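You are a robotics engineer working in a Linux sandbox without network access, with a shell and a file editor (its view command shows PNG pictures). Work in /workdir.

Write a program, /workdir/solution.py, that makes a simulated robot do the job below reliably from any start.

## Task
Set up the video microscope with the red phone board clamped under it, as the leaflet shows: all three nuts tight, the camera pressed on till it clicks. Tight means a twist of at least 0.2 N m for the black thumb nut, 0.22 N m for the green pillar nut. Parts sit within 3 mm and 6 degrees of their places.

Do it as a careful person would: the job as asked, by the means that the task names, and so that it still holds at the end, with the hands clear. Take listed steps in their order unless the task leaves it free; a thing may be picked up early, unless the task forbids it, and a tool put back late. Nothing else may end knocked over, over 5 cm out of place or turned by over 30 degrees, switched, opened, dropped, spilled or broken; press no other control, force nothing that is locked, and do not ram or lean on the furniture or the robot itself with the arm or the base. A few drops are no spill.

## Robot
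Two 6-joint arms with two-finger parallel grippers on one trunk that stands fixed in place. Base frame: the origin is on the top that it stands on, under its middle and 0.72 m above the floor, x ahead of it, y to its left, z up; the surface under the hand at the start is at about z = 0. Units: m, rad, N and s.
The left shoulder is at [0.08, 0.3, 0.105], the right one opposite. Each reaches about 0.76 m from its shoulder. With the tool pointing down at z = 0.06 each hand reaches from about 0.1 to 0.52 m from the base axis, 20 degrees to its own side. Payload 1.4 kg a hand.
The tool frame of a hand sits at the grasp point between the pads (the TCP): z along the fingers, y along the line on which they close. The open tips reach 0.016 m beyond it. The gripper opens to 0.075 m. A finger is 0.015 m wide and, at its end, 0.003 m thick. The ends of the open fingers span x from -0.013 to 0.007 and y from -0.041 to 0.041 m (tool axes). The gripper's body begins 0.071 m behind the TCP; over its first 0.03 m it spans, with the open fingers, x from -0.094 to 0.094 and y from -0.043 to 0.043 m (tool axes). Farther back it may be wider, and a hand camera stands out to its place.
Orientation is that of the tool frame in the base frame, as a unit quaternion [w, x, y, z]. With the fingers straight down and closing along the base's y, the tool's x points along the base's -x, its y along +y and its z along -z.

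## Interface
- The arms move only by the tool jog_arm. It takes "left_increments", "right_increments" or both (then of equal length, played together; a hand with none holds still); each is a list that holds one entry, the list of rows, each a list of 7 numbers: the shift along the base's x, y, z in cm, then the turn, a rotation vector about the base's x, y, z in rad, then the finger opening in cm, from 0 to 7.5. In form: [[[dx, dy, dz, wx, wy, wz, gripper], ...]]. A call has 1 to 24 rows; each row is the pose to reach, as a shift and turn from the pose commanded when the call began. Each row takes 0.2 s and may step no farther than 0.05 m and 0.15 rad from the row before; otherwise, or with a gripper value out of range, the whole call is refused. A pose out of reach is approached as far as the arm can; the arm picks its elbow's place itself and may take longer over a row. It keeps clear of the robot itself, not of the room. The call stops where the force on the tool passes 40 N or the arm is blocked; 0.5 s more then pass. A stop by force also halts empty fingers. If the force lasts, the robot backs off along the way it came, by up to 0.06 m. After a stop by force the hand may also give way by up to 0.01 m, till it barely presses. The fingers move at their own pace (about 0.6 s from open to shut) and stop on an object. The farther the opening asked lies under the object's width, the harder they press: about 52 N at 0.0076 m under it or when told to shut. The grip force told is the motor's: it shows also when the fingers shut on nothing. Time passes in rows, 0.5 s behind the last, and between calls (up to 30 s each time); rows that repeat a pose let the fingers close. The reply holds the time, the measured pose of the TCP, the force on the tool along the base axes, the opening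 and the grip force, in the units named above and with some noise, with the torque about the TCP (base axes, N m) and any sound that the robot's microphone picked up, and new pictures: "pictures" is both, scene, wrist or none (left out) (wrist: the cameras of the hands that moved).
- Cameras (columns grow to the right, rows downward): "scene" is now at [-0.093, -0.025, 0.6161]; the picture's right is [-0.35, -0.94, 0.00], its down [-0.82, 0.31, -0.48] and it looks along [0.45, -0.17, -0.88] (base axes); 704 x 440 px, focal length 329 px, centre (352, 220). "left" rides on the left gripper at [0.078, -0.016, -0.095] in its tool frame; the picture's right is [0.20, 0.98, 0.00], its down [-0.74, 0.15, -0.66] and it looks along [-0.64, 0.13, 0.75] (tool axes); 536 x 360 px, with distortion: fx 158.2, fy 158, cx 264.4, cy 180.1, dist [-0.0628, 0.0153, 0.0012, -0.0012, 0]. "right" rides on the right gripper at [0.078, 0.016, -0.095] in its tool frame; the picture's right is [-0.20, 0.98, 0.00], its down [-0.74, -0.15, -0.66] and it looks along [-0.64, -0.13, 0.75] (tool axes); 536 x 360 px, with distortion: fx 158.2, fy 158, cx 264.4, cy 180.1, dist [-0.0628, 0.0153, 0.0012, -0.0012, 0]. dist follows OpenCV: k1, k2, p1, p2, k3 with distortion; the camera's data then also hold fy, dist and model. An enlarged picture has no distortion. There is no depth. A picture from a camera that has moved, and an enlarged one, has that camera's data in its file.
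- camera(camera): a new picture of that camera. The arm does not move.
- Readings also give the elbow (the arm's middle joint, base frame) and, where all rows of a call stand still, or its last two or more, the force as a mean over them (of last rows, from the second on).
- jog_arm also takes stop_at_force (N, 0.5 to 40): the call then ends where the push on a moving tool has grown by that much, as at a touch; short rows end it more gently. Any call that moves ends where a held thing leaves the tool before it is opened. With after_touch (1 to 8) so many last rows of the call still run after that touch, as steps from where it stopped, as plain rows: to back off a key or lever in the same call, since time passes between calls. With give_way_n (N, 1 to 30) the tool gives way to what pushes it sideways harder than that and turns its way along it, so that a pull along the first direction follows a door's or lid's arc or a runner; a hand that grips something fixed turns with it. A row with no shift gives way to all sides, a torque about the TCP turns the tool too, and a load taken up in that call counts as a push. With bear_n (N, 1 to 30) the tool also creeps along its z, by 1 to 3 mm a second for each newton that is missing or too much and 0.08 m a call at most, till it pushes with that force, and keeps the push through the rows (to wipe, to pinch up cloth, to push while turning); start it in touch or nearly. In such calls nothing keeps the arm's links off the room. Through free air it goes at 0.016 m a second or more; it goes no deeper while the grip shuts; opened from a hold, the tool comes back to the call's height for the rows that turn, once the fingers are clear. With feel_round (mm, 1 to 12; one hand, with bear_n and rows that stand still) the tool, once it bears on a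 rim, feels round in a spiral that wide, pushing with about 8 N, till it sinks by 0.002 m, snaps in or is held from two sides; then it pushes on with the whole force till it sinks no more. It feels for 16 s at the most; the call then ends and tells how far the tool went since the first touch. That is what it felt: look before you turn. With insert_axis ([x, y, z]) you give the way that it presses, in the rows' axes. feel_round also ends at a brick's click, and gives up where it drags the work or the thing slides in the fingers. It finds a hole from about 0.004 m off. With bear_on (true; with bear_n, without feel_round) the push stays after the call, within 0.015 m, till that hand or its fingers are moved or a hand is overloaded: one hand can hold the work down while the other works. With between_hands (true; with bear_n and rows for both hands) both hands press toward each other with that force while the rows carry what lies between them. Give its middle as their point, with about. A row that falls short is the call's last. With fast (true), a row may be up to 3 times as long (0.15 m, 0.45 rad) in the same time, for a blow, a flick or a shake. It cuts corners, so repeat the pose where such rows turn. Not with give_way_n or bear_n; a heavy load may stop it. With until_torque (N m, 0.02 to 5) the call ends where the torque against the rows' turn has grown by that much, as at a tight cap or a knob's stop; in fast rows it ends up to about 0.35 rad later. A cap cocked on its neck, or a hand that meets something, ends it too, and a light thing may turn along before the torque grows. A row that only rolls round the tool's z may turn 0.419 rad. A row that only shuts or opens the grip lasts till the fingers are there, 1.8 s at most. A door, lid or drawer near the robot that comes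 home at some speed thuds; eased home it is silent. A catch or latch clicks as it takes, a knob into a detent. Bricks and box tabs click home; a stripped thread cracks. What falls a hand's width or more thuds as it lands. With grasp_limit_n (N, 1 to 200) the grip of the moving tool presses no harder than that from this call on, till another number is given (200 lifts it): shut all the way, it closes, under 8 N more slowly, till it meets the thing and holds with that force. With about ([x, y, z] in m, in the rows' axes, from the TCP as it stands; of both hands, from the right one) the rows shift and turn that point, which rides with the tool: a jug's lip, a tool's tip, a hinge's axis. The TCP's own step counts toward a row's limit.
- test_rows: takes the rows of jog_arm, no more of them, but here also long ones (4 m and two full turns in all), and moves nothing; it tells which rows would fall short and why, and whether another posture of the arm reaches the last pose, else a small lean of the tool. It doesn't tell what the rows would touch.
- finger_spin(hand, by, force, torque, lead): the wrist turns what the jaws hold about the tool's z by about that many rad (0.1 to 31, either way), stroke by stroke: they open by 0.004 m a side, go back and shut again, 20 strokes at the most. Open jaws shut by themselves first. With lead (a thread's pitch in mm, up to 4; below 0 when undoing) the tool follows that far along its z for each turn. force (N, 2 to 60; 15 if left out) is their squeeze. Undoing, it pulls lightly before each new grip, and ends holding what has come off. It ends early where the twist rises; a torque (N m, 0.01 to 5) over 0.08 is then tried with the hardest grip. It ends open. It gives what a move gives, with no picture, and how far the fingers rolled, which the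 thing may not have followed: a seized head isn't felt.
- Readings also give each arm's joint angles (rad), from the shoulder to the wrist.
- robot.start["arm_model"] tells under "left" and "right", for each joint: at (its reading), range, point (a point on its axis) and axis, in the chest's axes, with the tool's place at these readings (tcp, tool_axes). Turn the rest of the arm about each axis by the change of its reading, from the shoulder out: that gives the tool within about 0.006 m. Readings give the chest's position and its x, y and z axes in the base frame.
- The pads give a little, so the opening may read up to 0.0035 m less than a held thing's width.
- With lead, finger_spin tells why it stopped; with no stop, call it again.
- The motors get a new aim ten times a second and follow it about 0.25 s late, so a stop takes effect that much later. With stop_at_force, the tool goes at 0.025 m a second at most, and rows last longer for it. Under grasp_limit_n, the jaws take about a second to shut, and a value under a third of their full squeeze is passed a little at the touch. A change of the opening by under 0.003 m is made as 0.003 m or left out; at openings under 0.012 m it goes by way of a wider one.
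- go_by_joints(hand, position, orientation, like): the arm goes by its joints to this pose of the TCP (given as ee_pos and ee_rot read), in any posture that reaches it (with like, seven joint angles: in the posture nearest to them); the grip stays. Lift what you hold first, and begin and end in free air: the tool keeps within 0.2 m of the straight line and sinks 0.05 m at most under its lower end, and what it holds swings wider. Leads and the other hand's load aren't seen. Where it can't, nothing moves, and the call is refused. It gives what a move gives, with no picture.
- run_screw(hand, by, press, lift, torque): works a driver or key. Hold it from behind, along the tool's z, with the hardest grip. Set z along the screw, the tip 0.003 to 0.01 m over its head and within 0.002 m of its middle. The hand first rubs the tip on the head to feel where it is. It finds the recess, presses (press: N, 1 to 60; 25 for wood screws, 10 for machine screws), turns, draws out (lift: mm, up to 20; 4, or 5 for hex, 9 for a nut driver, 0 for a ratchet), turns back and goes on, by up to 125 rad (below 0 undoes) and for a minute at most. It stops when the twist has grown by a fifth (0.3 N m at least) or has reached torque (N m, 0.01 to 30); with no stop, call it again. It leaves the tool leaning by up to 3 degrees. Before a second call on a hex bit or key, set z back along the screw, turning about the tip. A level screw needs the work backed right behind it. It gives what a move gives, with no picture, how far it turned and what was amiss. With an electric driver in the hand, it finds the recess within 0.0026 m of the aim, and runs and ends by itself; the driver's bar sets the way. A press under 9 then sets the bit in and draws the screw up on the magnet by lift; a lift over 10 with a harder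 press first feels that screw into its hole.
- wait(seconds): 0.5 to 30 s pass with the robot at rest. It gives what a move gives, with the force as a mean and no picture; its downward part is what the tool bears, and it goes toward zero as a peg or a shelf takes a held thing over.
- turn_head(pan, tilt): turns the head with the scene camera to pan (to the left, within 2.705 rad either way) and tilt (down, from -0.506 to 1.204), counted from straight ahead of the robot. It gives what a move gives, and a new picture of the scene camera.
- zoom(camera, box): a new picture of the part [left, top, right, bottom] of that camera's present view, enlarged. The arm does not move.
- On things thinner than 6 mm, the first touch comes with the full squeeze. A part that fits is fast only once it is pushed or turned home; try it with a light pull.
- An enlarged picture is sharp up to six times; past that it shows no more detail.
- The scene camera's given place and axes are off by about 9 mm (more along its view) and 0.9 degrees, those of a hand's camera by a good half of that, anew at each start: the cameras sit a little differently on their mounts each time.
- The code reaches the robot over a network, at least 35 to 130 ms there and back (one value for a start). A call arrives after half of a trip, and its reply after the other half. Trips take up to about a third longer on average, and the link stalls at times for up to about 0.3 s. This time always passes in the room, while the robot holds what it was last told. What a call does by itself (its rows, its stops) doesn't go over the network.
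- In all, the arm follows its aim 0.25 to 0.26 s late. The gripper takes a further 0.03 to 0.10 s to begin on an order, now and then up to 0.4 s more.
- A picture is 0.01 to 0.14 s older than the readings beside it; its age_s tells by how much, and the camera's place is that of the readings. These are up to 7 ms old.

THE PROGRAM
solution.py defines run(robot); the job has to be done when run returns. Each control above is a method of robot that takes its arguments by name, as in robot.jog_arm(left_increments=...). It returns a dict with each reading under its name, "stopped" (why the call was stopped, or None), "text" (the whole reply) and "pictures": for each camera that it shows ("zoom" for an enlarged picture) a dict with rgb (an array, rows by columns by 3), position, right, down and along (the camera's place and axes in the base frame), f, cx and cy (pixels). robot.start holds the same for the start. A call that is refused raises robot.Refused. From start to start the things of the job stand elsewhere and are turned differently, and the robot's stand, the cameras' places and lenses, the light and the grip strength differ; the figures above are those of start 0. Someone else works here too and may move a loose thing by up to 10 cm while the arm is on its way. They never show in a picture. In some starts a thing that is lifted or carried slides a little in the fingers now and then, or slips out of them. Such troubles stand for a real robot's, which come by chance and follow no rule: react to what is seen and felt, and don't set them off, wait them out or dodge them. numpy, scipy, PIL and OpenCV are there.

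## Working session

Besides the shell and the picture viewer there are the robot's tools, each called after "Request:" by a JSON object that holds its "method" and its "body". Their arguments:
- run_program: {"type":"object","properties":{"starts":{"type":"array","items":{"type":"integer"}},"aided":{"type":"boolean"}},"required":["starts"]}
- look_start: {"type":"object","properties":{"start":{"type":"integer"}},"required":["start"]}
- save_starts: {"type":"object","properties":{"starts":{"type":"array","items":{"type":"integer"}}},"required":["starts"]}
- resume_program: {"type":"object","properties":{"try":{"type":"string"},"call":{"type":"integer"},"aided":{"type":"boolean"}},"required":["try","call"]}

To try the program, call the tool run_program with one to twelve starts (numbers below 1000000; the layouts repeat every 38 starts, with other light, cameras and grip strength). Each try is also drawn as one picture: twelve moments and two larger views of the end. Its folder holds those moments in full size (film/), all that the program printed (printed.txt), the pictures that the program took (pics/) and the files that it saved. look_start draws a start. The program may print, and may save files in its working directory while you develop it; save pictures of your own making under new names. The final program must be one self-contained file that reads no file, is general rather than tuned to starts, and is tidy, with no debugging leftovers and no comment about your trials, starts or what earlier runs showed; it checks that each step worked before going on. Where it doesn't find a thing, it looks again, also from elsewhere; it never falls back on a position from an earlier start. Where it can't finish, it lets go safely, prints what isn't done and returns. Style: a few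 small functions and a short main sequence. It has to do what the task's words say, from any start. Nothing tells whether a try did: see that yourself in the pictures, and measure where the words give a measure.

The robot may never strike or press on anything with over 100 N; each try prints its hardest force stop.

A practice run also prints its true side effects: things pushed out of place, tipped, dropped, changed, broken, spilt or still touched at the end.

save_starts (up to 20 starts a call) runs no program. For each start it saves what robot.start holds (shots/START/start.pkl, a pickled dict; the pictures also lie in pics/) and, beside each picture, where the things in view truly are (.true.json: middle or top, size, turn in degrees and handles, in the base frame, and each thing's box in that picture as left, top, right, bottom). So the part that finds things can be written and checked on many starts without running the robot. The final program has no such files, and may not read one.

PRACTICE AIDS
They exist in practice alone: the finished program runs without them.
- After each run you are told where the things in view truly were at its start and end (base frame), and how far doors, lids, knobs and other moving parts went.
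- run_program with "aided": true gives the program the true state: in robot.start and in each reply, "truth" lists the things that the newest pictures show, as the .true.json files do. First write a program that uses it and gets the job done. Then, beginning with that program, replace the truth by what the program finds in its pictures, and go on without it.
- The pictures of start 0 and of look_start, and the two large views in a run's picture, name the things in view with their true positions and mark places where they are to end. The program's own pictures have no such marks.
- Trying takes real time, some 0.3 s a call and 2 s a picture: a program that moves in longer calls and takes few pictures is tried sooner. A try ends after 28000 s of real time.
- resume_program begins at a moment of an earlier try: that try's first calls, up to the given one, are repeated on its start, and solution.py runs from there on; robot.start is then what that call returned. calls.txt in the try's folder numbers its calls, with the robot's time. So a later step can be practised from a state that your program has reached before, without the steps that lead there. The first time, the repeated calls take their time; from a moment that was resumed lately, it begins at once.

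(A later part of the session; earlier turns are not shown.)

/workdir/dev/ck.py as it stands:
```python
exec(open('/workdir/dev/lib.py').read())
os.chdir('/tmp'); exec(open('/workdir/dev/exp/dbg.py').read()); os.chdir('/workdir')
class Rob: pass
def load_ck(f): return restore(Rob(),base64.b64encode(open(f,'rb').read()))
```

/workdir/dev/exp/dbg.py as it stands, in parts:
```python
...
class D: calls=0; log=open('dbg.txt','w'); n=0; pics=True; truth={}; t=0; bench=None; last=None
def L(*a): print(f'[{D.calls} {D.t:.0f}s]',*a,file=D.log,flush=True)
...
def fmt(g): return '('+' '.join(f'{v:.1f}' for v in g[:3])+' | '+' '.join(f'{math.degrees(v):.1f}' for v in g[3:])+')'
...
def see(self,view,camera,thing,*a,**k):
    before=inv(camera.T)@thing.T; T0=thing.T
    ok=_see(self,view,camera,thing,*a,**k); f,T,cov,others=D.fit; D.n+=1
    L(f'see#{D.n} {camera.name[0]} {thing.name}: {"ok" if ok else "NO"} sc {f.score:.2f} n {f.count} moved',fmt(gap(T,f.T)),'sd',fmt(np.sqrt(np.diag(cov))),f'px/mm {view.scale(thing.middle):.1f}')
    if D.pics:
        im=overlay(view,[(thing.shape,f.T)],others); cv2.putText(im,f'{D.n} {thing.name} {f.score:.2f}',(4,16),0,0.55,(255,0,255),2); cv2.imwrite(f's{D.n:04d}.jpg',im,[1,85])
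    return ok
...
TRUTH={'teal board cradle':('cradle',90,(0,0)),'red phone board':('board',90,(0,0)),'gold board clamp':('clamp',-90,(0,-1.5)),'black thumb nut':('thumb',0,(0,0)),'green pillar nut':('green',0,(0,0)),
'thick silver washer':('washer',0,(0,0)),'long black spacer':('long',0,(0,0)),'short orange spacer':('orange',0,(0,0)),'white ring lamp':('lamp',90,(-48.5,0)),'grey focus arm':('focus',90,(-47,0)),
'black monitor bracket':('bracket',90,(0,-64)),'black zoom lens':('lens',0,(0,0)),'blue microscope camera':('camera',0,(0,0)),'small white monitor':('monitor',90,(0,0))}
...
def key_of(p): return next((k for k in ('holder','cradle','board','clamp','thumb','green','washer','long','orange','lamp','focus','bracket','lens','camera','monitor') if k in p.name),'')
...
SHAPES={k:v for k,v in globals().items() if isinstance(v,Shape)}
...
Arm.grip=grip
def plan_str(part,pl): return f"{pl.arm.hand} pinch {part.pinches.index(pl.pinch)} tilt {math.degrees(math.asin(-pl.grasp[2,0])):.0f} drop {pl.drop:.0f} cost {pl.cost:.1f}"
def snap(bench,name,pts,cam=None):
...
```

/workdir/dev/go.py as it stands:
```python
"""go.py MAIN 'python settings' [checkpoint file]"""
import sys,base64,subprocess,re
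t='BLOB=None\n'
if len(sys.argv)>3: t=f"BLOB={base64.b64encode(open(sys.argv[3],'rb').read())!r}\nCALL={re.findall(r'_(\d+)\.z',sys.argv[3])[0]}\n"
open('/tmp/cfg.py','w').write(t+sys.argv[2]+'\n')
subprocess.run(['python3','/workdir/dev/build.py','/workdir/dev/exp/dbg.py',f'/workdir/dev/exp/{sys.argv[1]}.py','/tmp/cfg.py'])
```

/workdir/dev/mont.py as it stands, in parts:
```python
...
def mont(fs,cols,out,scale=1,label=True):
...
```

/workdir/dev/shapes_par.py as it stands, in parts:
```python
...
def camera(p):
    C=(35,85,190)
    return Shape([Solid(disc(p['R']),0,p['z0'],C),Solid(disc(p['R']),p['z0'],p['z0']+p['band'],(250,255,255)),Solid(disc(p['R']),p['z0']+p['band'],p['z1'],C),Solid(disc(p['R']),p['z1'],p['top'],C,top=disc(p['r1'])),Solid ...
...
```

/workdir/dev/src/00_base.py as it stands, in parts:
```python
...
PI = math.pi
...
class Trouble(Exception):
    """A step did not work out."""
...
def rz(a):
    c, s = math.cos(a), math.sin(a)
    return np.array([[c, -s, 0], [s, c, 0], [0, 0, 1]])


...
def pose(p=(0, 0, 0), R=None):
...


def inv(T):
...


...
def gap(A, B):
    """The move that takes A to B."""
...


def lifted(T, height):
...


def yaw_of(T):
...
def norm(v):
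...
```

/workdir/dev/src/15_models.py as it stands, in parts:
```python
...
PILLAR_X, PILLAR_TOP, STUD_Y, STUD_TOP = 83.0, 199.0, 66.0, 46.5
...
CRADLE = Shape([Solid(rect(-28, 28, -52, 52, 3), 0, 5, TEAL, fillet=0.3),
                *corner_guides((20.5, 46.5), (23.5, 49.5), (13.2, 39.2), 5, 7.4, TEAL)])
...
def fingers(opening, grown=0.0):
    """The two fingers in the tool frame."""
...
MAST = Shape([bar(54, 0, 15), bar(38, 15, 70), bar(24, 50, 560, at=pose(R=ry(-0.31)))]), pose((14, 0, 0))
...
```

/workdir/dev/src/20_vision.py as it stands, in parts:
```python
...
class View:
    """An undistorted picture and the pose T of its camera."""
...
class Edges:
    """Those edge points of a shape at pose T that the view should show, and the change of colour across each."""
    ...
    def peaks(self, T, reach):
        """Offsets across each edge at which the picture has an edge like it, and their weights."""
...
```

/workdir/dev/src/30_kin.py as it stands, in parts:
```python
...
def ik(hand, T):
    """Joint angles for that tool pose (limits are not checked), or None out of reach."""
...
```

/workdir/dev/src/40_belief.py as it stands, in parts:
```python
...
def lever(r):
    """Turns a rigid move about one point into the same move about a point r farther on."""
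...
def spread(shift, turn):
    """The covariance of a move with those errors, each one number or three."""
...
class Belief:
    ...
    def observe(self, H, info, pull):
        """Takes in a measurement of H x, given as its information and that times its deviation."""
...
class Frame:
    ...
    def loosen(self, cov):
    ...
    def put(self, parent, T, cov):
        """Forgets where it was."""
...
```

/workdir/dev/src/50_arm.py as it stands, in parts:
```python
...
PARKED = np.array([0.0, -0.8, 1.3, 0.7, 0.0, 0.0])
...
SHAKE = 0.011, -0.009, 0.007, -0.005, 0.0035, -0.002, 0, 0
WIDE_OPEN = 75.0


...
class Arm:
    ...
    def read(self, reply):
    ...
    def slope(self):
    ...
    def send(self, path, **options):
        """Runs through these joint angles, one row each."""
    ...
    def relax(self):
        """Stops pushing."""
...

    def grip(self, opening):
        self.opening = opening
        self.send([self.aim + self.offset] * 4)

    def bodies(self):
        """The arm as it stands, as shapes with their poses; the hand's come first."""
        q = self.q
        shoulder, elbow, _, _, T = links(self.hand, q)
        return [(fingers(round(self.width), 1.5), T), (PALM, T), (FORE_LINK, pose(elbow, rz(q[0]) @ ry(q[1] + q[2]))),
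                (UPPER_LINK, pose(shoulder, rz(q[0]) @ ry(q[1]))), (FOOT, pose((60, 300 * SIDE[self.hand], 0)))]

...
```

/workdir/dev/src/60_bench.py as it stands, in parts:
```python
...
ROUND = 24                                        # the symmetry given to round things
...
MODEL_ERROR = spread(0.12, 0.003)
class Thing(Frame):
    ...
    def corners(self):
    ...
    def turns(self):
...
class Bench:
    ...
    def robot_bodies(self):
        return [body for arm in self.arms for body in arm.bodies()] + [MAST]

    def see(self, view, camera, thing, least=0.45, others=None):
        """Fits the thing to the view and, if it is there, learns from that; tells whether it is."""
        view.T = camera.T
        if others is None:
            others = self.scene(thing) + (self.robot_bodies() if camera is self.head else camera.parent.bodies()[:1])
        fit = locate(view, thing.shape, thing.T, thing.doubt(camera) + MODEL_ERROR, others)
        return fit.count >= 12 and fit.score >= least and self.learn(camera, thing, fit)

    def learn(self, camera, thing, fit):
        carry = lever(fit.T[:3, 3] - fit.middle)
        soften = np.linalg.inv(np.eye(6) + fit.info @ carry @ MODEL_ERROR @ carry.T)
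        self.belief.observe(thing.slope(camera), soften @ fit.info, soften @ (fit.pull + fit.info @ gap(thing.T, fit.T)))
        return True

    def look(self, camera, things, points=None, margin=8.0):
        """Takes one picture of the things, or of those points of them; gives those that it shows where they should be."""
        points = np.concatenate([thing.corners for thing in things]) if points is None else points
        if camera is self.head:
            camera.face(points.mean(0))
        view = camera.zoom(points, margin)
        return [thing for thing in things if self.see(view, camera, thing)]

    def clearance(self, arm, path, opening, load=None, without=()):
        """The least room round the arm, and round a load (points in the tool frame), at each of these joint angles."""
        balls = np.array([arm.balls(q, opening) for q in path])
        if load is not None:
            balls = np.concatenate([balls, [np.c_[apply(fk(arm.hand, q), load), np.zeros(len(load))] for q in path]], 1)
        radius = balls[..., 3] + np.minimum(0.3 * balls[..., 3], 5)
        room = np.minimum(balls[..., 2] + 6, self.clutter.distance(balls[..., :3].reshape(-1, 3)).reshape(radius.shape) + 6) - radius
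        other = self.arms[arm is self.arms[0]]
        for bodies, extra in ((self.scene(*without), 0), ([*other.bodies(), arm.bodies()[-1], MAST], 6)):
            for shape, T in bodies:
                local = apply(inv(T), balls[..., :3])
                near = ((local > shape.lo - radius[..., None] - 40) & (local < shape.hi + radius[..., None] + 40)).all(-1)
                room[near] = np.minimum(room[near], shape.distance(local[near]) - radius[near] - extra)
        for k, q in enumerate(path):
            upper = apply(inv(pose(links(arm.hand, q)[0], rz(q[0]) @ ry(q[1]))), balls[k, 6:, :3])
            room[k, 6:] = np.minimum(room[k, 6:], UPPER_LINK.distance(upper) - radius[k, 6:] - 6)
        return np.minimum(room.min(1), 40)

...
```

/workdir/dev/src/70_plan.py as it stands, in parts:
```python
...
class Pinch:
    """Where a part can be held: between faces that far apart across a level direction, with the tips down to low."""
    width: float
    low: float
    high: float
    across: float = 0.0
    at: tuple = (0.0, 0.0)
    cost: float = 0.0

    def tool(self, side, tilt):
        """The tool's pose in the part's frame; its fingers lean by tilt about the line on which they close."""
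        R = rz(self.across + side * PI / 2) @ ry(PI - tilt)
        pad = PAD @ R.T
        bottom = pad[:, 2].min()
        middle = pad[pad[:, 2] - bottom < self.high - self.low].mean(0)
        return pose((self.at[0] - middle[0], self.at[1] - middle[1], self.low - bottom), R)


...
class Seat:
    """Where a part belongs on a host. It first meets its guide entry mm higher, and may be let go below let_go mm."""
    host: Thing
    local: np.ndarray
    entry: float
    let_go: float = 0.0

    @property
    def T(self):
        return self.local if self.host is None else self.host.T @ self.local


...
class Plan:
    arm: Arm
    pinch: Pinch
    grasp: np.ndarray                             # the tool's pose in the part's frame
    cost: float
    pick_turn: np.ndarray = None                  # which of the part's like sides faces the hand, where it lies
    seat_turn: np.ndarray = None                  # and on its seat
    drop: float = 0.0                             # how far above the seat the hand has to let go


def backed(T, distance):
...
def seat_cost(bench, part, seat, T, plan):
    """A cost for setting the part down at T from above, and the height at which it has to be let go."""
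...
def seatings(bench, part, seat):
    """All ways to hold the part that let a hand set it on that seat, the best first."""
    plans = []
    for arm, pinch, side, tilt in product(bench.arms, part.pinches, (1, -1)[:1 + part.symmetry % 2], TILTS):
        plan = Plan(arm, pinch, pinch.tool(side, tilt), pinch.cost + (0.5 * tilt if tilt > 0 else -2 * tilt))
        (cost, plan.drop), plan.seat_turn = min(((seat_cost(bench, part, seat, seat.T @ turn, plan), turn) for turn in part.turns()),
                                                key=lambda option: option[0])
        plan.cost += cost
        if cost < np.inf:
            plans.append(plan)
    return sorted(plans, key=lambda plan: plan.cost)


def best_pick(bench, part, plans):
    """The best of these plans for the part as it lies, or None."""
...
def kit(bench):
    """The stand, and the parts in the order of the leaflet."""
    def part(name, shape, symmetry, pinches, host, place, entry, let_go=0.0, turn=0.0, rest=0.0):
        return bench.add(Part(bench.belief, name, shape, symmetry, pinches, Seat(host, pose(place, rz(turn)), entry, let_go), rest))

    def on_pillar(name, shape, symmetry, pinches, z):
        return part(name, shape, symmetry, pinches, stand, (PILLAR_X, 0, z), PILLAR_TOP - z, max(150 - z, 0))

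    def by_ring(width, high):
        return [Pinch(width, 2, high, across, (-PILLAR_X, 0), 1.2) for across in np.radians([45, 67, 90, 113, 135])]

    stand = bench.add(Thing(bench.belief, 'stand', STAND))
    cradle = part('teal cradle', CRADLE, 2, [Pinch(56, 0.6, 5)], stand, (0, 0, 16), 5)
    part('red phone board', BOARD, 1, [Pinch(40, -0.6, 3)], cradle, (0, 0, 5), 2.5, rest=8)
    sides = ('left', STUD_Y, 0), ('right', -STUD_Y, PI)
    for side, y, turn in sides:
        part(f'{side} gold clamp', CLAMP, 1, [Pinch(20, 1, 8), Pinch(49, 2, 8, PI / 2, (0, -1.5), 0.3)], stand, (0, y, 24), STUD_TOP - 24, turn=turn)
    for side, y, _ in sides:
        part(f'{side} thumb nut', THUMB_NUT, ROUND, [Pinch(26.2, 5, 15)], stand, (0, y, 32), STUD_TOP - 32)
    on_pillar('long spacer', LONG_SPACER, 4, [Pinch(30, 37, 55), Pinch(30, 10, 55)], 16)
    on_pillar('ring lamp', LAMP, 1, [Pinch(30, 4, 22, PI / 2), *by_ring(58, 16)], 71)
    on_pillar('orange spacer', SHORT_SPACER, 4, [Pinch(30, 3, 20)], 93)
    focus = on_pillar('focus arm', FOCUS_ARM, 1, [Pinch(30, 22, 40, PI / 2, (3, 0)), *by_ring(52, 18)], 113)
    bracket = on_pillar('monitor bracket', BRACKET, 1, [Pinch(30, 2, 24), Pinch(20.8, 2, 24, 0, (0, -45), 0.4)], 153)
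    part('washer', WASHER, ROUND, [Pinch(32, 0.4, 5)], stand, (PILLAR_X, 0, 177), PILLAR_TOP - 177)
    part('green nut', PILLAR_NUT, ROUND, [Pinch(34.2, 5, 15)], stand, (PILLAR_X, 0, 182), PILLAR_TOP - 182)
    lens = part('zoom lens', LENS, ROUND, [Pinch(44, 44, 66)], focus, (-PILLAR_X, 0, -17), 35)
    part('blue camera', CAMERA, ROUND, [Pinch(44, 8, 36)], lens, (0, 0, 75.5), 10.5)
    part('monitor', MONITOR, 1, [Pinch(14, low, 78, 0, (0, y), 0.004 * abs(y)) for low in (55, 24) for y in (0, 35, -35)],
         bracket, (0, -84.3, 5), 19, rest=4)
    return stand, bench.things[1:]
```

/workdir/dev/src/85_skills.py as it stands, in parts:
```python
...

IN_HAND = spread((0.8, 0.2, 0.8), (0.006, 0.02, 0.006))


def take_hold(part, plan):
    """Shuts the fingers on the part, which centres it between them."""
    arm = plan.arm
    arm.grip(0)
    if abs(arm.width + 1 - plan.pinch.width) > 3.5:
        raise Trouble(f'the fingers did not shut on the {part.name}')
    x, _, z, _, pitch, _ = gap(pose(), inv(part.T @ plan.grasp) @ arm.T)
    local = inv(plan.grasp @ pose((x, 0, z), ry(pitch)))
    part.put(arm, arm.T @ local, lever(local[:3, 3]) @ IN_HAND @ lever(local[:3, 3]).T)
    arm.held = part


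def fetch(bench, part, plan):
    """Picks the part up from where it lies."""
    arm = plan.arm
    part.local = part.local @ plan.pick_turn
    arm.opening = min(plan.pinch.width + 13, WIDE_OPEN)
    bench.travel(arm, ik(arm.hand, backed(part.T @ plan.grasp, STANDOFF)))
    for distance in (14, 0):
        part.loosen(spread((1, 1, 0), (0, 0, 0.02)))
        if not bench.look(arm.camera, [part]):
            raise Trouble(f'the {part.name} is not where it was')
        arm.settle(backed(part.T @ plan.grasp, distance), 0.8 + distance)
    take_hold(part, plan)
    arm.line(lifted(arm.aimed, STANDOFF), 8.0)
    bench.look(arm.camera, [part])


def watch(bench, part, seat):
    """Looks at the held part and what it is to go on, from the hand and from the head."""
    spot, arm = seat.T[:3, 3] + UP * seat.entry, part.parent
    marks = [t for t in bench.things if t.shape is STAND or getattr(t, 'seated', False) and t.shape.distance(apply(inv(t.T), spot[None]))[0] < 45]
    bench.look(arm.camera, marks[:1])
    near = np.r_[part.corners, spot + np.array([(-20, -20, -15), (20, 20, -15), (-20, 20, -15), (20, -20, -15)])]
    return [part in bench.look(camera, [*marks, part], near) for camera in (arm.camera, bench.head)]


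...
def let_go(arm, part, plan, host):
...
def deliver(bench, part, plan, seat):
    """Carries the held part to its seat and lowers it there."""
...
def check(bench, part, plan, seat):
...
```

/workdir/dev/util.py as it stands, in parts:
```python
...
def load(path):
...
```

```bash
cd /workdir && python3 - <<'EOF'
p='/workdir/dev/src/50_arm.py'; s=open(p).read()
s=s.replace('''    def bodies(self):
        """The arm as it stands, as shapes with their poses; the hand's come first."""
        q = self.q
''','''    def bodies(self, q):
        """The arm at those joint angles, as shapes with their poses; the fingers come first, the foot last."""
''')
open(p,'w').write(s)
p='/workdir/dev/src/60_bench.py'; s=open(p).read()
s=s.replace("for body in arm.bodies()]","for body in arm.bodies(arm.q)]").replace("camera.parent.bodies()[:1]","camera.parent.bodies(camera.parent.q)[:1]")
s=s.replace("[*other.bodies(), arm.bodies()[-1], MAST]","[*other.bodies(PARKED), arm.bodies(PARKED)[-1], MAST]")
open(p,'w').write(s)
p='/workdir/dev/src/70_plan.py'; s=open(p).read()
s=s.replace("""    drop: float = 0.0                             # how far above the seat the hand has to let go
""","""    drop: float = 0.0                             # how far above the seat the hand has to let go
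    sweep: float = 0.0                            # how far it can turn a nut clockwise from there
""")
s=s.replace("""    let_go: float = 0.0
""","""    let_go: float = 0.0
    twist: float = 0.0
""")
a=s.index("        (cost, plan.drop), plan.seat_turn = min("); b=s.index("        plan.cost += cost")
s=s[:a]+'''        costs, drops = np.array([seat_cost(bench, part, seat, seat.T @ turn, plan) for turn in part.turns()]).T
        best, cost = costs.argmin(), costs.min()
        if seat.twist:
            cost, best, steps = min((costs[np.arange(k - n, k + 1)].mean() + 4 / n, k, n) for k in range(ROUND) for n in range(2, 9))
            plan.sweep = steps * 2 * PI / ROUND
        plan.seat_turn, plan.drop = part.turns()[best], drops[best]
'''+s[b:]
s=s.replace("entry, let_go=0.0, turn=0.0, rest=0.0):","entry, let_go=0.0, turn=0.0, rest=0.0, twist=0.0):").replace("entry, let_go), rest))","entry, let_go, twist), rest))")
s=s.replace("(0, y, 32), STUD_TOP - 32)","(0, y, 32), STUD_TOP - 32, twist=0.2)").replace("0, 182), PILLAR_TOP - 182)","0, 182), PILLAR_TOP - 182, twist=0.22)")
open(p,'w').write(s)
p='/workdir/dev/exp/dbg.py'; s=open(p).read()
s=s.replace("cost {pl.cost:.1f}","sweep {math.degrees(pl.sweep):.0f} cost {pl.cost:.1f}")
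s=s.replace("    if D.pics:\n","""    if ok and camera.name and thing.name!='fingers' and view.rgb.shape[1]<1000:
        nm=lambda sh: next((k for k,v in SHAPES.items() if v is sh),None) or ('fingers',sh.solids[0].corners[:,1].min()*2-6,1.5)
        with open('obs.pkl','ab') as fo: pickle.dump(dict(n=D.n,name=thing.name,shape=nm(thing.shape),cam=camera.name,jpg=cv2.imencode('.jpg',np.clip(view.rgb,0,255).astype('u1'),[1,95])[1],f=view.f,centre=view.centre,C=view.T,T=f.T,cov=cov,others=[(nm(sh),U) for sh,U in others]),fo)
    if D.pics:
""")
open(p,'w').write(s)
EOF
cat >> dev/exp/main1.py <<'EOF'
def screw(bench,part,plan,seat):
    arm=plan.arm; goal=seat.T@plan.seat_turn
    z=part.T[2,3]-goal[2,3]; total=0
    for k in range(STROKES):
        n=int(plan.sweep/0.13)+1
        at=lambda a,h: ik(arm.hand,lifted(goal,h)@pose(R=rz(-a))@inv(local))
        local=part.local if k==0 else inv(plan.grasp)
        try:
            arm.send([at(a,z-2.5) for a in np.linspace(0,plan.sweep,n+1)]+[at(plan.sweep,z-2.5)],until_torque=0.15); stop=False
        except Stopped: stop=True
        T=arm.T@local; total+=(yaw_of(goal)-yaw_of(T))%(2*PI); z=T[2,3]-goal[2,3]
        L(f'stroke {k} total {total:.2f} z {z:.2f} xy',gap(goal,T)[:2],'torque',arm.torque,'F',arm.force,'w',round(arm.width,1))
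        if k==0: let_go(arm,part,plan,seat.host)
        else: arm.relax(); arm.opening=plan.pinch.width+8; arm.send([arm.aim+arm.offset]*2)
        local=inv(plan.grasp); a0=(yaw_of(goal)-yaw_of(T)+1)%(2*PI)-1
        path=[at(a,z) for a in np.linspace(a0,0,n+1)]; arm.send(path+[path[-1]+s for s in SHAKE])
        if k%4==0 or stop:
            part.put(seat.host,lifted(goal,z),spread((.3,.3,1.5),.005)); bench.look(arm.camera,[seat.host,part],part.corners,30); z=part.T[2,3]-goal[2,3]; L('   seen z',round(z,2))
        if stop: break
        arm.opening=0; arm.send([arm.aim+arm.offset]*3)
def fit_part(bench,part):
    plan=best_pick(bench,part,seatings(bench,part,part.seat))
    if plan is None: raise Trouble('no plan for '+part.name)
    L('=====',part.name,plan_str(part,plan)); seat=part.seat
    fetch(bench,part,plan); L('in hand',fmt(gap(inv(plan.grasp),part.local)))
    try: deliver(bench,part,plan,seat)
    except Trouble:
        if not seat.twist and 'camera' not in part.name: raise
    L('in hand',fmt(gap(inv(plan.grasp),part.local)))
    if seat.twist: screw(bench,part,plan,seat); plan.arm.held=None
    else: let_go(plan.arm,part,plan,seat.host)
    check(bench,part,plan,seat); L('RESULT',part.name,part.seated,fmt(gap(seat.T@plan.seat_turn,part.T)))
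EOF
python3 dev/go.py main1 'TODO=range(5); STROKES=12'
```

```text
1633 lines
```

Request:
{"method": "run_program", "body": {"starts": [0], "aided": true}}

```text
start 0: the program ran to its end; ended at 320 s after 173 calls; force stops 0; side effects: mi clamp1 is still touched; picture: runs/020_start0/film.png
truly, at the start (base frame, m): teal board cradle middle [0.459, -0.101, 0.004], turned -153.0 degrees; red phone board middle [0.354, 0.078, 0.01], turned -87.0 degrees; gold board clamp middle [0.449, 0.059, 0.004], turned -140.0 degrees; gold board clamp middle [0.407, 0.166, 0.004], turned -5.0 degrees; long black spacer middle [0.272, 0.127, 0.028], turned 99.0 degrees; short orange spacer middle [0.06, 0.132, 0.01], turned -96.0 degrees; white ring lamp middle [0.134, -0.095, 0.011], turned 176.0 degrees; grey focus arm middle [0.205, -0.234, 0.02], turned -90.0 degrees; black zoom lens middle [0.475, -0.346, 0.043], turned -148.0 degrees; black monitor bracket middle [0.207, -0.359, 0.012], turned -4.0 degrees; thick silver washer middle [0.421, -0.223, 0.003], turned 121.0 degrees; small white monitor middle [0.532, 0.14, 0.043], turned -81.0 degrees; black thumb nut middle [0.202, 0.078, 0.008], turned -40.0 degrees; black thumb nut middle [0.11, 0.125, 0.008], turned 57.0 degrees; blue microscope camera middle [0.35, -0.321, 0.02], turned -67.0 degrees; red thumb nut middle [0.39, 0.345, 0.008], turned -90.0 degrees
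truly, at the end (base frame, m): teal board cradle middle [0.277, -0.088, 0.022], turned -90.0 degrees; red phone board middle [0.278, -0.087, 0.024], turned -90.0 degrees; gold board clamp middle [0.277, -0.02, 0.026], turned 90.0 degrees; gold board clamp middle [0.278, -0.15, 0.03], turned -90.0 degrees; long black spacer middle [0.272, 0.127, 0.028], turned 99.0 degrees; short orange spacer middle [0.06, 0.132, 0.01], turned -96.0 degrees; white ring lamp middle [0.134, -0.095, 0.011], turned 176.0 degrees; grey focus arm middle [0.205, -0.234, 0.02], turned -90.0 degrees; black zoom lens middle [0.475, -0.346, 0.043], turned -148.0 degrees; black monitor bracket middle [0.207, -0.359, 0.012], turned -4.0 degrees; small white monitor middle [0.532, 0.14, 0.043], turned -81.0 degrees; black thumb nut middle [0.202, 0.078, 0.008], turned -40.0 degrees; black thumb nut middle [0.11, 0.125, 0.008], turned 57.0 degrees; blue microscope camera middle [0.35, -0.321, 0.02], turned -67.0 degrees; green pillar nut middle [0.217, -0.459, 0.008], turned 144.0 degrees; microscope base middle [0.302, -0.085, 0.099], turned -90.0 degrees
n
    save(str(k),(bench,stand,parts)); fit_part(bench,part)
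                                      ~~~~~~~~^^^^^^^^^^^^
  File "solution.py", line 1622, in fit_part
    try: deliver(bench,part,plan,seat)
         ~~~~~~~^^^^^^^^^^^^^^^^^^^^^^
  File "solution.py", line 1461, in deliver
    raise Trouble(f'the {part.name} does not go down')
<run_path>.Trouble: the right gold clamp does not go down
```

```bash
cd /workdir && awk '/=====/{f=1} f' runs/020_start0/dbg.txt | grep -v -e ': ok sc' -e CHECKP | cut -c1-160 | head -90
```

```text
[54 96s] ===== teal cradle right pinch 0 tilt 10 drop 0 sweep 0 cost 1.5
[58 109s]   settle r 1 calls, miss (-0.9 -0.4 -1.1 | -0.1 0.2 0.0) F [ 0.1  0.2 -0.1]
[62 116s]   settle r 3 calls, miss (-0.7 -1.1 -0.7 | -0.1 0.1 0.1) F [-2.3 -1.9 -0.1]
[63 118s]   grip (0,) width 52.6 squeeze 52.1
[65 120s] in hand (-2.5 -0.2 3.0 | -0.3 -1.5 0.1)
[70 133s] see#44 s teal cradle: NO sc 0.33 n 229 moved (0.7 -0.1 0.7 | 0.2 -0.2 -0.7) sd (0.2 0.2 0.3 | 0.2 0.3 0.3) px/mm 3.0
[73 140s]   settle r 3 calls, miss (0.2 0.6 -0.2 | 0.0 -0.0 0.1) F [-0.1  0.3  0.2]
[76 140s] see#49 s teal cradle: NO sc 0.35 n 224 moved (0.6 -0.3 0.6 | 0.2 -0.1 -0.6) sd (0.2 0.2 0.2 | 0.2 0.2 0.2) px/mm 2.9
[78 146s]   settle r 2 calls, miss (0.0 -0.4 0.2 | 0.1 0.1 -0.1) F [-0.9  0.  -0.9]
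[79 148s]     lower: part-goal (0.7 -0.4 0.2 | 0.1 0.1 -0.2) aim-tool (-0.7 0.5 -2.0 | -0.1 -0.1 0.2) F [1.3 0.8 1.9] 8 rows
[79 148s] in hand (-2.6 -0.2 3.1 | -0.4 -1.6 0.0)
[81 150s]   grip (64,) width 63.6 squeeze 0.1
[84 152s] RESULT teal cradle True (0.1 -2.6 2.6 | -1.9 0.1 0.0)
[84 152s] ===== red phone board left pinch 0 tilt 10 drop 0 sweep 0 cost 1.0
[90 169s]   settle l 1 calls, miss (-0.6 0.9 -2.5 | 0.2 0.3 -0.1) F [0.1 0.4 0. ]
[92 172s]   settle l 1 calls, miss (-0.1 0.4 -0.6 | 0.2 -0.0 -0.1) F [ 0.9  0.  -0.1]
[93 173s]   grip (0,) width 38.7 squeeze 52.7
[95 175s] in hand (0.1 -0.3 0.5 | -0.1 0.2 -0.0)
[102 189s]   settle l 3 calls, miss (0.4 0.5 -0.1 | 0.2 -0.0 -0.1) F [0.  0.4 0.2]
[106 192s]   settle l 1 calls, miss (-0.4 0.1 -0.4 | -0.0 -0.0 0.0) F [-0.5 -0.5  0. ]
[107 194s]     lower: part-goal (-0.4 0.7 0.3 | -0.2 -0.1 0.1) aim-tool (0.2 -0.6 -3.4 | 0.3 0.2 -0.2) F [ 0.5 -2.1  1.5] 7 rows
[107 194s] in hand (-0.0 -0.4 0.7 | -0.1 0.3 0.0)
[109 197s]   grip (48,) width 47.7 squeeze 0.0
[112 198s] RESULT red phone board True (0.0 0.2 -1.0 | 0.3 -0.3 0.0)
[112 198s] ===== left gold clamp left pinch 0 tilt 20 drop 0 sweep 0 cost 0.7
[116 213s]   settle l 1 calls, miss (-1.0 0.0 -2.3 | 0.3 0.2 -0.1) F [ 0.9 -1.4  0.5]
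[118 215s]   settle l 1 calls, miss (-0.4 -0.1 0.1 | 0.1 0.1 -0.0) F [ 1.2 -0.5 -0.2]
[119 217s]   grip (0,) width 19.1 squeeze 52.7
[121 219s] in hand (0.1 -0.0 1.0 | 0.2 -0.1 -0.1)
[127 230s]   settle l 1 calls, miss (-0.4 0.5 -0.2 | 0.4 0.4 0.0) F [ 0.1 -0.2  0.1]
[131 233s]   settle l 1 calls, miss (0.3 -0.7 0.2 | 0.0 0.0 -0.0) F [ 0.2 -0.4  0.7]
[132 235s]     lower: part-goal (0.3 0.0 16.2 | 0.1 0.2 0.0) aim-tool (-0.3 -0.2 -0.4 | -0.2 -0.2 -0.1) F [-1.8  0.7 -0.7] 8 rows
[133 237s]     lower: part-goal (0.4 0.4 6.6 | 0.2 0.1 -0.2) aim-tool (-0.4 -0.4 -0.3 | -0.2 -0.1 0.1) F [ 0.6 -1.   0.3] 8 rows
[134 240s]     lower: part-goal (0.3 0.1 -0.5 | 0.0 -0.1 -0.2) aim-tool (-0.3 -0.1 -2.4 | -0.0 0.1 0.1) F [1.3 0.2 0.9] 8 rows
[134 240s] in hand (0.2 -0.1 1.1 | 0.4 -0.5 -0.3)
[136 242s]   grip (28,) width 28.2 squeeze 0.0
[139 243s] RESULT left gold clamp True (-0.4 1.1 -0.7 | 0.5 0.6 0.6)
[139 243s] ===== right gold clamp left pinch 0 tilt 20 drop 0 sweep 0 cost 0.6
[142 251s]   settle l 1 calls, miss (1.0 0.3 0.2 | -0.0 -0.1 0.2) F [-0.5  0.6  0.7]
[145 256s]   settle l 2 calls, miss (0.2 -0.8 -0.0 | -0.0 -0.0 -0.1) F [0.2 0.4 0.6]
[146 258s]   grip (0,) width 19.1 squeeze 52.3
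[148 259s] in hand (-0.1 0.0 0.9 | 0.3 0.1 -0.0)
[156 276s]   settle l 3 calls, miss (-0.4 0.5 -1.4 | 0.1 -0.0 0.0) F [-0.2 -1.3 -0.3]
[161 281s]   settle l 2 calls, miss (-0.5 0.5 -0.3 | -0.0 0.1 0.2) F [ 0.4 -2.1  0. ]
[162 284s]     lower: part-goal (-0.5 -0.4 18.1 | -0.2 0.1 -0.3) aim-tool (0.1 0.5 -2.8 | 0.3 -0.1 0.3) F [-0.9  1.5 -0.5] 8 rows
[163 286s]     lower: part-goal (0.1 -0.3 8.7 | -0.1 0.3 0.1) aim-tool (-0.4 0.3 -0.4 | 0.1 -0.3 -0.1) F [-2.4  4.1 -1.5] 6 rows
[164 288s]     lower: part-goal (-0.2 -1.8 4.7 | -0.7 0.1 -0.3) aim-tool (0.0 1.6 -5.7 | 0.7 -0.1 0.3) F [ 0.   0.  -0.7] 8 rows
[165 289s]     lower: part-goal (0.0 -1.7 4.3 | -1.1 -0.1 -0.1) aim-tool (-0.1 1.3 -7.1 | 1.0 0.1 0.1) F [-2.1  2.9  0.1] 3 rows
[166 293s]     lower: part-goal (-0.3 -1.6 4.8 | -0.7 -0.1 -0.1) aim-tool (0.2 1.3 -5.3 | 0.7 0.1 0.1) F [ 0.3 -0.8  1.3] 18 rows
[167 298s]     lower: part-goal (-0.9 -1.5 4.1 | -0.7 -0.1 -0.2) aim-tool (0.8 1.3 -4.3 | 0.7 0.1 0.2) F [-2.4  3.7 -0.5] 19 rows
[168 302s]     lower: part-goal (-1.0 -2.0 2.3 | -0.6 0.0 -0.1) aim-tool (0.9 1.8 -3.1 | 0.6 -0.0 0.1) F [ 0.2 -1.7  2. ] 19 rows
[169 303s]     lower: part-goal (-1.2 -2.2 2.0 | -0.8 -0.0 -0.0) aim-tool (1.2 1.9 -4.9 | 0.8 -0.0 0.0) F [-0.9  1.8  1.7] 3 rows
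[170 307s]     lower: part-goal (-1.5 -1.7 2.5 | -0.7 0.2 -0.3) aim-tool (1.3 1.5 -5.3 | 0.7 -0.2 0.3) F [ 1.2 -2.8  2.5] 18 rows
[171 312s]     lower: part-goal (-1.3 -1.1 1.6 | -0.4 0.4 -0.1) aim-tool (1.1 1.0 -4.1 | 0.4 -0.4 0.1) F [-1.1  2.4 -0.9] 18 rows
[172 316s]     lower: part-goal (-0.9 -2.3 1.9 | -0.6 -0.1 -0.4) aim-tool (0.8 2.0 -4.8 | 0.6 0.1 0.4) F [ 1.  -1.8  1.9] 18 rows
[173 320s]     lower: part-goal (-2.2 -1.7 0.9 | -0.6 0.2 -0.5) aim-tool (2.0 1.5 -3.9 | 0.6 -0.2 0.5) F [-2.3  3.6 -0.4] 18 rows
[173 320s] Traceback (most recent call last):
  File "solution.py", line 1594, in run
    save(str(k),(bench,stand,parts)); fit_part(bench,part)
                                      ~~~~~~~~^^^^^^^^^^^^
  File "solution.py", line 1622, in fit_part
    try: deliver(bench,part,plan,seat)
         ~~~~~~~^^^^^^^^^^^^^^^^^^^^^^
  File "solution.py", line 1461, in deliver
    raise Trouble(f'the {part.name} does not go down')
<run_path>.Trouble: the right gold clamp does not go down
```

```bash
cd /workdir && grep -e 'teal cradle' runs/020_start0/dbg.txt | cut -c1-150 | sed -n 3,7p; cat >> dev/ck.py <<'EOF'
def load_obs(run):
    out=[]
    with open(run+'/obs.pkl','rb') as f:
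        while True:
            try: o=pickle.load(f)
            except EOFError: break
            C=o['C']; o['view']=View(dict(rgb=cv2.imdecode(o['jpg'],1),f=o['f'],cx=o['centre'][0]+.5,cy=o['centre'][1]+.5,position=C[:3,3]/1000,right=C[:3,0],down=C[:3,1],along=C[:3,2]))
            o['others']=[(SHAPES[n] if isinstance(n,str) else fingers(round(n[1]),n[2]),U) for n,U in o['others'] if isinstance(n,str) or 0<=n[1]<80]; out.append(o)
    return out
def big(view,items,others=(),up=2,gamma=1):
    im=cv2.resize(np.clip(255*(np.clip(view.rgb,0,255)/255)**gamma,0,255).astype('u1')[:,:,::-1],None,fx=up,fy=up,interpolation=cv2.INTER_CUBIC)
    for shape,T in items:
        e=Edges(view,shape,T,others)
        if not len(e.local): continue
        px,off,w=e.peaks(T,5); good=(w*np.exp(-0.5*(off/1.3)**2)).max(1)>0.3
        for u,g in zip((px+.5)*up-.5,good): cv2.circle(im,(int(round(u[0])),int(round(u[1]))),1,(0,255,0) if g else (0,0,255),-1)
    return im
EOF
cat > /tmp/t.py <<'EOF'
exec(open('/workdir/dev/ck.py').read())
O=[o for o in load_obs('runs/020_start0') if o['shape']=='CRADLE' and o['cam']=='right']
mont([big(o['view'],[(CRADLE,o['T'])],o['others'],gamma=.6)[:,200:900] for o in O[1:3]],2,'m.png')
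EOF
python3 /tmp/t.py
```

```text
[57 106s] see#37 r teal cradle: ok sc 0.95 n 332 moved (-2.9 -1.3 -1.0 | -0.1 0.2 -0.0) sd (1.8 2.3 1.4 | 0.3 0.3 1.2) px/mm 3.0
[59 109s] see#38 r teal cradle: ok sc 0.94 n 348 moved (-0.5 -1.1 -0.7 | 0.0 0.1 -0.2) sd (1.5 1.4 0.9 | 0.3 0.3 1.2) px/mm 3.2
[65 120s] see#39 r teal cradle: ok sc 0.83 n 364 moved (1.6 0.5 -3.5 | 1.0 -1.1 -0.0) sd (0.8 0.5 0.8 | 0.6 1.1 0.4) px/mm 3.2
[69 133s] see#42 r teal cradle: ok sc 0.82 n 366 moved (0.0 0.2 -0.1 | 0.0 0.2 0.0) sd (0.2 0.2 0.2 | 0.3 0.3 0.2) px/mm 3.2
[70 133s] see#44 s teal cradle: NO sc 0.33 n 229 moved (0.7 -0.1 0.7 | 0.2 -0.2 -0.7) sd (0.2 0.2 0.3 | 0.2 0.3 0.3) px/mm 3.0
```

View /workdir/m.png

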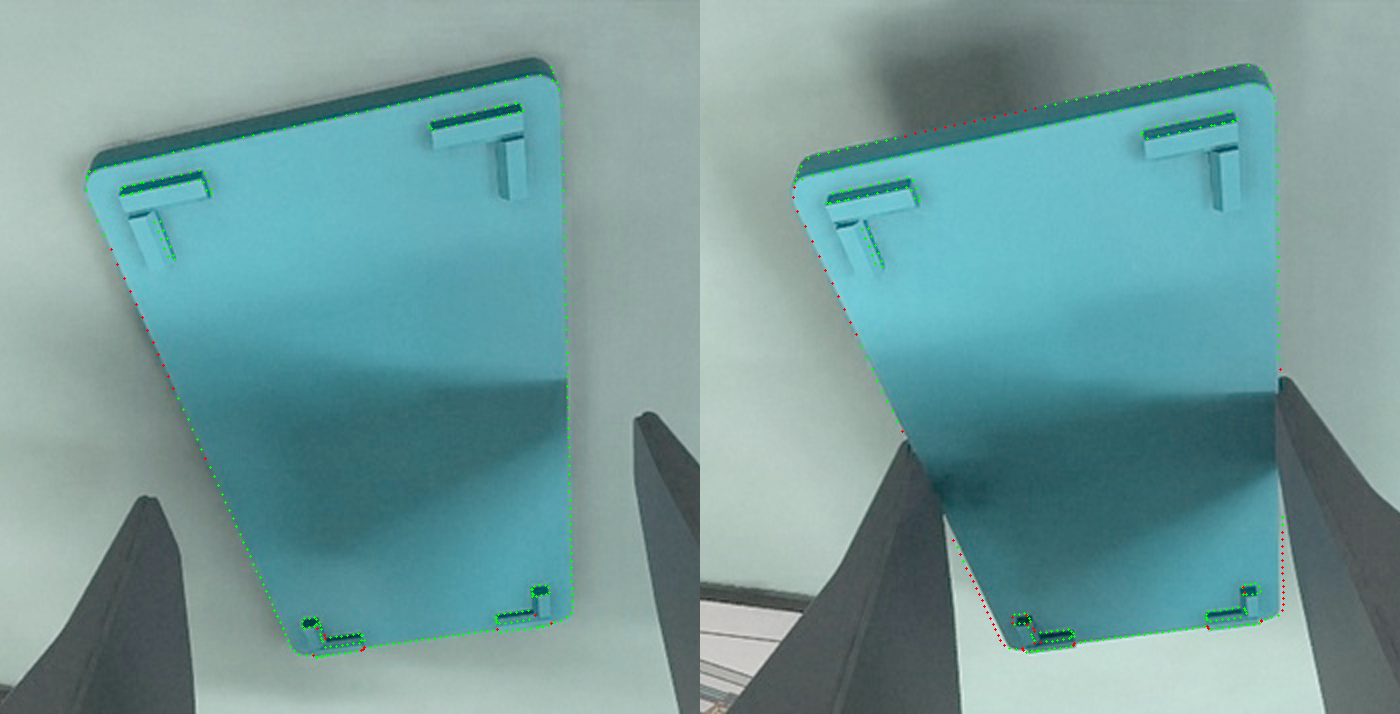

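```bash
cd /workdir
python3 - <<'EOF'
p='/workdir/dev/src/60_bench.py'; s=open(p).read()
a=s.index("    def learn("); b=s.index("    def look(")
s=s[:a]+'''    def learn(self, camera, thing, fit):
        """Takes in a fit, allowing for a model that is a little off, most of all in the distance that its size tells."""
        carry, sight = lever(fit.T[:3, 3] - fit.middle), np.r_[fit.middle - camera.T[:3, 3], 0, 0, 0] * 0.12 / thing.shape.radius
        soften = np.linalg.inv(np.eye(6) + fit.info @ (carry @ MODEL_ERROR @ carry.T + np.outer(sight, sight)))
        self.belief.observe(thing.slope(camera), soften @ fit.info, soften @ (fit.pull + fit.info @ gap(thing.T, fit.T)))
        return True

'''+s[b:]
open(p,'w').write(s)
p='/workdir/dev/src/50_arm.py'; s=open(p).read()
s=s.replace('''    def grip(self, opening):
        self.opening = opening
        self.send([self.aim + self.offset] * 4)
''','''    def grip(self, opening, squeeze=FULL_SQUEEZE):
        self.opening = opening
        self.send([self.aim + self.offset] * (3 if squeeze == FULL_SQUEEZE else 8), grasp_limit_n=squeeze)
''').replace("WIDE_OPEN = 75.0\n","WIDE_OPEN, FULL_SQUEEZE = 75.0, 200\n")
open(p,'w').write(s)
p='/workdir/dev/src/70_plan.py'; s=open(p).read()
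s=s.replace("    cost: float = 0.0\n\n    def tool","    cost: float = 0.0\n    squeeze: float = FULL_SQUEEZE\n\n    def tool").replace("Pinch(56, 0.6, 5)","Pinch(56, 0.6, 5, squeeze=9)")
open(p,'w').write(s)
p='/workdir/dev/src/85_skills.py'; s=open(p).read()
s=s.replace("arm.grip(0)","arm.grip(0, plan.pinch.squeeze)").replace("0.8 + distance","1.2 + distance")
s=s.replace("""    bench.look(arm.camera, marks[:1])
""","""    bench.look(arm.camera, marks[:1])
    part.loosen(in_hand(part.local))
""")
s=s.replace("""IN_HAND = spread((0.8, 0.2, 0.8), (0.006, 0.02, 0.006))
""",'''def in_hand(local):
    """How far a part at that pose in the tool frame may have slid between the fingers."""
    return lever(local[:3, 3]) @ spread((0.8, 0.2, 0.8), (0.006, 0.02, 0.006)) @ lever(local[:3, 3]).T
''').replace("lever(local[:3, 3]) @ IN_HAND @ lever(local[:3, 3]).T","in_hand(local)")
open(p,'w').write(s)
p='/workdir/dev/exp/main1.py'; s=open(p).read()
s+='''    for t in bench.robot.camera(camera=plan.arm.hand).get('truth',[]):
        if TRUTH.get(t['name'],[0])[0]==key_of(part) and norm(1000*np.array(t['centre'])-part.middle)<25: L('TRUE',t['centre'],t['foot_top_z'],t['yaw'])
'''
open(p,'w').write(s)
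EOF
python3 dev/go.py main1 'TODO=range(5); STROKES=12' runs/020_start0/ck_0_*
```

```text
1641 lines
```

Request:
{"method": "resume_program", "body": {"try": "020_start0", "call": 54, "aided": true}}

```text
start 0: the program ran to its end; ended at 309 s after 117 calls; force stops 0; side effects: mi clamp1 is still touched; picture: runs/021_start0/film.png
truly, at the start (base frame, m): teal board cradle middle [0.459, -0.101, 0.004], turned -153.0 degrees; red phone board middle [0.354, 0.078, 0.01], turned -87.0 degrees; gold board clamp middle [0.449, 0.059, 0.004], turned -140.0 degrees; gold board clamp middle [0.407, 0.166, 0.004], turned -5.0 degrees; long black spacer middle [0.272, 0.127, 0.028], turned 99.0 degrees; short orange spacer middle [0.06, 0.132, 0.01], turned -96.0 degrees; white ring lamp middle [0.134, -0.095, 0.011], turned 176.0 degrees; grey focus arm middle [0.205, -0.234, 0.02], turned -90.0 degrees; black zoom lens middle [0.475, -0.346, 0.043], turned -148.0 degrees; black monitor bracket middle [0.207, -0.359, 0.012], turned -4.0 degrees; thick silver washer middle [0.421, -0.223, 0.003], turned 121.0 degrees; small white monitor middle [0.532, 0.14, 0.043], turned -81.0 degrees; black thumb nut middle [0.202, 0.078, 0.008], turned -40.0 degrees; black thumb nut middle [0.11, 0.125, 0.008], turned 57.0 degrees; blue microscope camera middle [0.35, -0.321, 0.02], turned -67.0 degrees; red thumb nut middle [0.39, 0.345, 0.008], turned -90.0 degrees
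truly, at the end (base frame, m): teal board cradle middle [0.276, -0.087, 0.022], turned -90.0 degrees; red phone board middle [0.276, -0.087, 0.024], turned -90.0 degrees; gold board clamp middle [0.277, -0.02, 0.026], turned 90.0 degrees; gold board clamp middle [0.277, -0.151, 0.03], turned -90.0 degrees; long black spacer middle [0.272, 0.127, 0.028], turned 99.0 degrees; short orange spacer middle [0.06, 0.132, 0.01], turned -96.0 degrees; white ring lamp middle [0.134, -0.095, 0.011], turned 176.0 degrees; grey focus arm middle [0.205, -0.234, 0.02], turned -90.0 degrees; black zoom lens middle [0.475, -0.346, 0.043], turned -148.0 degrees; black monitor bracket middle [0.207, -0.359, 0.012], turned -4.0 degrees; small white monitor middle [0.532, 0.14, 0.043], turned -81.0 degrees; black thumb nut middle [0.202, 0.078, 0.008], turned -40.0 degrees; black thumb nut middle [0.11, 0.125, 0.008], turned 57.0 degrees; blue microscope camera middle [0.35, -0.321, 0.02], turned -67.0 degrees; green pillar nut middle [0.217, -0.459, 0.008], turned 144.0 degrees; microscope base middle [0.302, -0.085, 0.099], turned -90.0 degrees
n
    save(str(k),(bench,stand,parts)); fit_part(bench,part)
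                                      ~~~~~~~~^^^^^^^^^^^^
  File "solution.py", line 1627, in fit_part
    try: deliver(bench,part,plan,seat)
         ~~~~~~~^^^^^^^^^^^^^^^^^^^^^^
  File "solution.py", line 1466, in deliver
    raise Trouble(f'the {part.name} does not go down')
<run_path>.Trouble: the right gold clamp does not go down
```

```bash
cd /workdir && awk '/=====/{f=1} f' runs/021_start0/dbg.txt | grep -v -e ': ok sc' -e CHECKP -e settle | cut -c1-160 | head -90
```

```text
[54 0s] ===== teal cradle right pinch 0 tilt 10 drop 0 sweep 0 cost 1.5
[61 114s]   grip (0, 200) width 52.6 squeeze 52.0
[63 116s] in hand (-0.8 -0.1 4.1 | -0.3 -1.6 -0.1)
[68 128s] see#8 s teal cradle: NO sc 0.33 n 226 moved (0.9 1.1 -0.0 | 0.7 0.3 -0.6) sd (0.2 0.3 0.4 | 0.3 0.3 0.3) px/mm 2.9
[73 134s] see#13 s teal cradle: NO sc 0.33 n 232 moved (-0.1 -0.3 0.3 | -0.6 -0.7 0.6) sd (0.2 0.3 0.3 | 0.3 0.3 0.3) px/mm 2.9
[76 141s]     lower: part-goal (-0.0 -0.2 -0.2 | 0.1 -0.2 -0.0) aim-tool (0.0 0.2 -1.9 | -0.1 0.2 0.1) F [-0.1  0.3  0.8] 8 rows
[76 141s] in hand (-1.3 -0.2 4.7 | -0.5 -1.8 -0.1)
[78 144s]   grip (64,) width 63.6 squeeze 0.0
[81 145s] RESULT teal cradle True (-0.6 -2.4 2.3 | -1.9 0.2 -0.1)
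[82 145s] TRUE [0.276, -0.087, 0.022] [0.016, 0.027] -90.0
[82 145s] ===== red phone board left pinch 0 tilt 10 drop 0 sweep 0 cost 1.0
[91 166s]   grip (0, 200) width 38.7 squeeze 52.3
[93 168s] in hand (0.6 -0.3 0.7 | -0.1 0.2 0.1)
[107 192s]     lower: part-goal (-0.6 -0.6 0.6 | -0.4 0.1 -0.0) aim-tool (0.4 0.6 -3.6 | 0.4 -0.0 0.0) F [ 2.  -2.5  2.2] 6 rows
[107 192s] in hand (0.4 -0.4 0.9 | -0.2 0.2 0.2)
[109 195s]   grip (48,) width 47.7 squeeze 0.1
[112 196s] RESULT red phone board True (-0.4 -0.0 -1.0 | 0.2 -0.4 0.1)
[113 196s] TRUE [0.276, -0.087, 0.025] [0.021, 0.028] -90.0
[113 196s] ===== left gold clamp left pinch 0 tilt 20 drop 0 sweep 0 cost 0.7
[120 220s]   grip (0, 200) width 19.1 squeeze 51.8
[122 222s] in hand (-0.1 -0.1 0.8 | 0.1 -0.1 -0.3)
[133 238s]     lower: part-goal (-0.7 0.6 14.2 | 0.4 0.1 -0.3) aim-tool (0.8 -0.6 1.0 | -0.4 -0.1 0.2) F [-0.1  0.2  0.7] 8 rows
[134 241s]     lower: part-goal (0.2 0.1 5.8 | 0.1 -0.1 0.0) aim-tool (-0.1 -0.1 -1.6 | -0.2 0.0 -0.0) F [ 1.  -0.5  0.3] 9 rows
[135 243s]     lower: part-goal (0.9 0.0 -0.5 | -0.3 -0.1 0.0) aim-tool (-0.8 -0.1 -2.5 | 0.2 0.1 -0.0) F [ 0.4 -1.8  0.8] 6 rows
[135 243s] in hand (-0.2 -0.1 1.2 | 0.9 -0.9 -0.4)
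[137 245s]   grip (28,) width 28.2 squeeze 0.0
[140 246s] RESULT left gold clamp True (-0.2 1.1 -0.4 | 0.8 0.5 1.2)
[141 246s] TRUE [0.277, -0.02, 0.026] [0.022, 0.031] 90.0
[141 246s] ===== right gold clamp left pinch 0 tilt 20 drop 0 sweep 0 cost 0.6
[148 260s]   grip (0, 200) width 19.1 squeeze 51.5
[150 262s] in hand (0.4 0.1 1.4 | 0.0 0.3 0.1)
[164 286s]     lower: part-goal (-1.0 -0.3 20.5 | -0.3 0.4 -0.1) aim-tool (0.7 0.2 -0.5 | 0.3 -0.3 0.1) F [-0.8  2.7 -0.6] 8 rows
[165 288s]     lower: part-goal (-1.7 -0.9 8.5 | -0.1 0.3 -0.4) aim-tool (1.4 0.9 2.1 | 0.1 -0.3 0.4) F [ 1.3 -1.9 -0.3] 8 rows
[166 291s]     lower: part-goal (-1.1 -1.7 2.5 | -0.5 0.2 -0.0) aim-tool (1.0 1.5 -4.0 | 0.5 -0.2 0.0) F [-1.3  1.6  1. ] 10 rows
[167 292s]     lower: part-goal (-0.9 -1.8 2.9 | -0.7 -0.1 -0.0) aim-tool (0.9 1.5 -5.8 | 0.7 0.1 0.0) F [0.6 0.6 1.8] 3 rows
[168 296s]     lower: part-goal (-2.1 -2.3 3.3 | -0.8 0.0 -0.2) aim-tool (2.0 2.0 -5.3 | 0.8 -0.0 0.2) F [ 2.1 -2.5  1.6] 18 rows
[169 301s]     lower: part-goal (-2.6 -2.0 2.3 | -0.5 0.2 -0.2) aim-tool (2.4 1.8 -4.0 | 0.5 -0.2 0.2) F [-3.4  4.1 -0.5] 18 rows
[170 305s]     lower: part-goal (-2.1 -1.8 3.3 | -0.7 0.1 -0.1) aim-tool (2.0 1.5 -5.9 | 0.7 -0.1 0.1) F [ 1.4 -3.1  3.7] 18 rows
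[171 309s]     lower: part-goal (-0.9 -1.6 2.4 | -0.6 0.1 -0.2) aim-tool (0.8 1.3 -4.0 | 0.6 -0.1 0.2) F [-1.   2.9  0.7] 18 rows
[171 309s] Traceback (most recent call last):
  File "solution.py", line 1599, in run
    save(str(k),(bench,stand,parts)); fit_part(bench,part)
                                      ~~~~~~~~^^^^^^^^^^^^
  File "solution.py", line 1627, in fit_part
    try: deliver(bench,part,plan,seat)
         ~~~~~~~^^^^^^^^^^^^^^^^^^^^^^
  File "solution.py", line 1466, in deliver
    raise Trouble(f'the {part.name} does not go down')
<run_path>.Trouble: the right gold clamp does not go down
```

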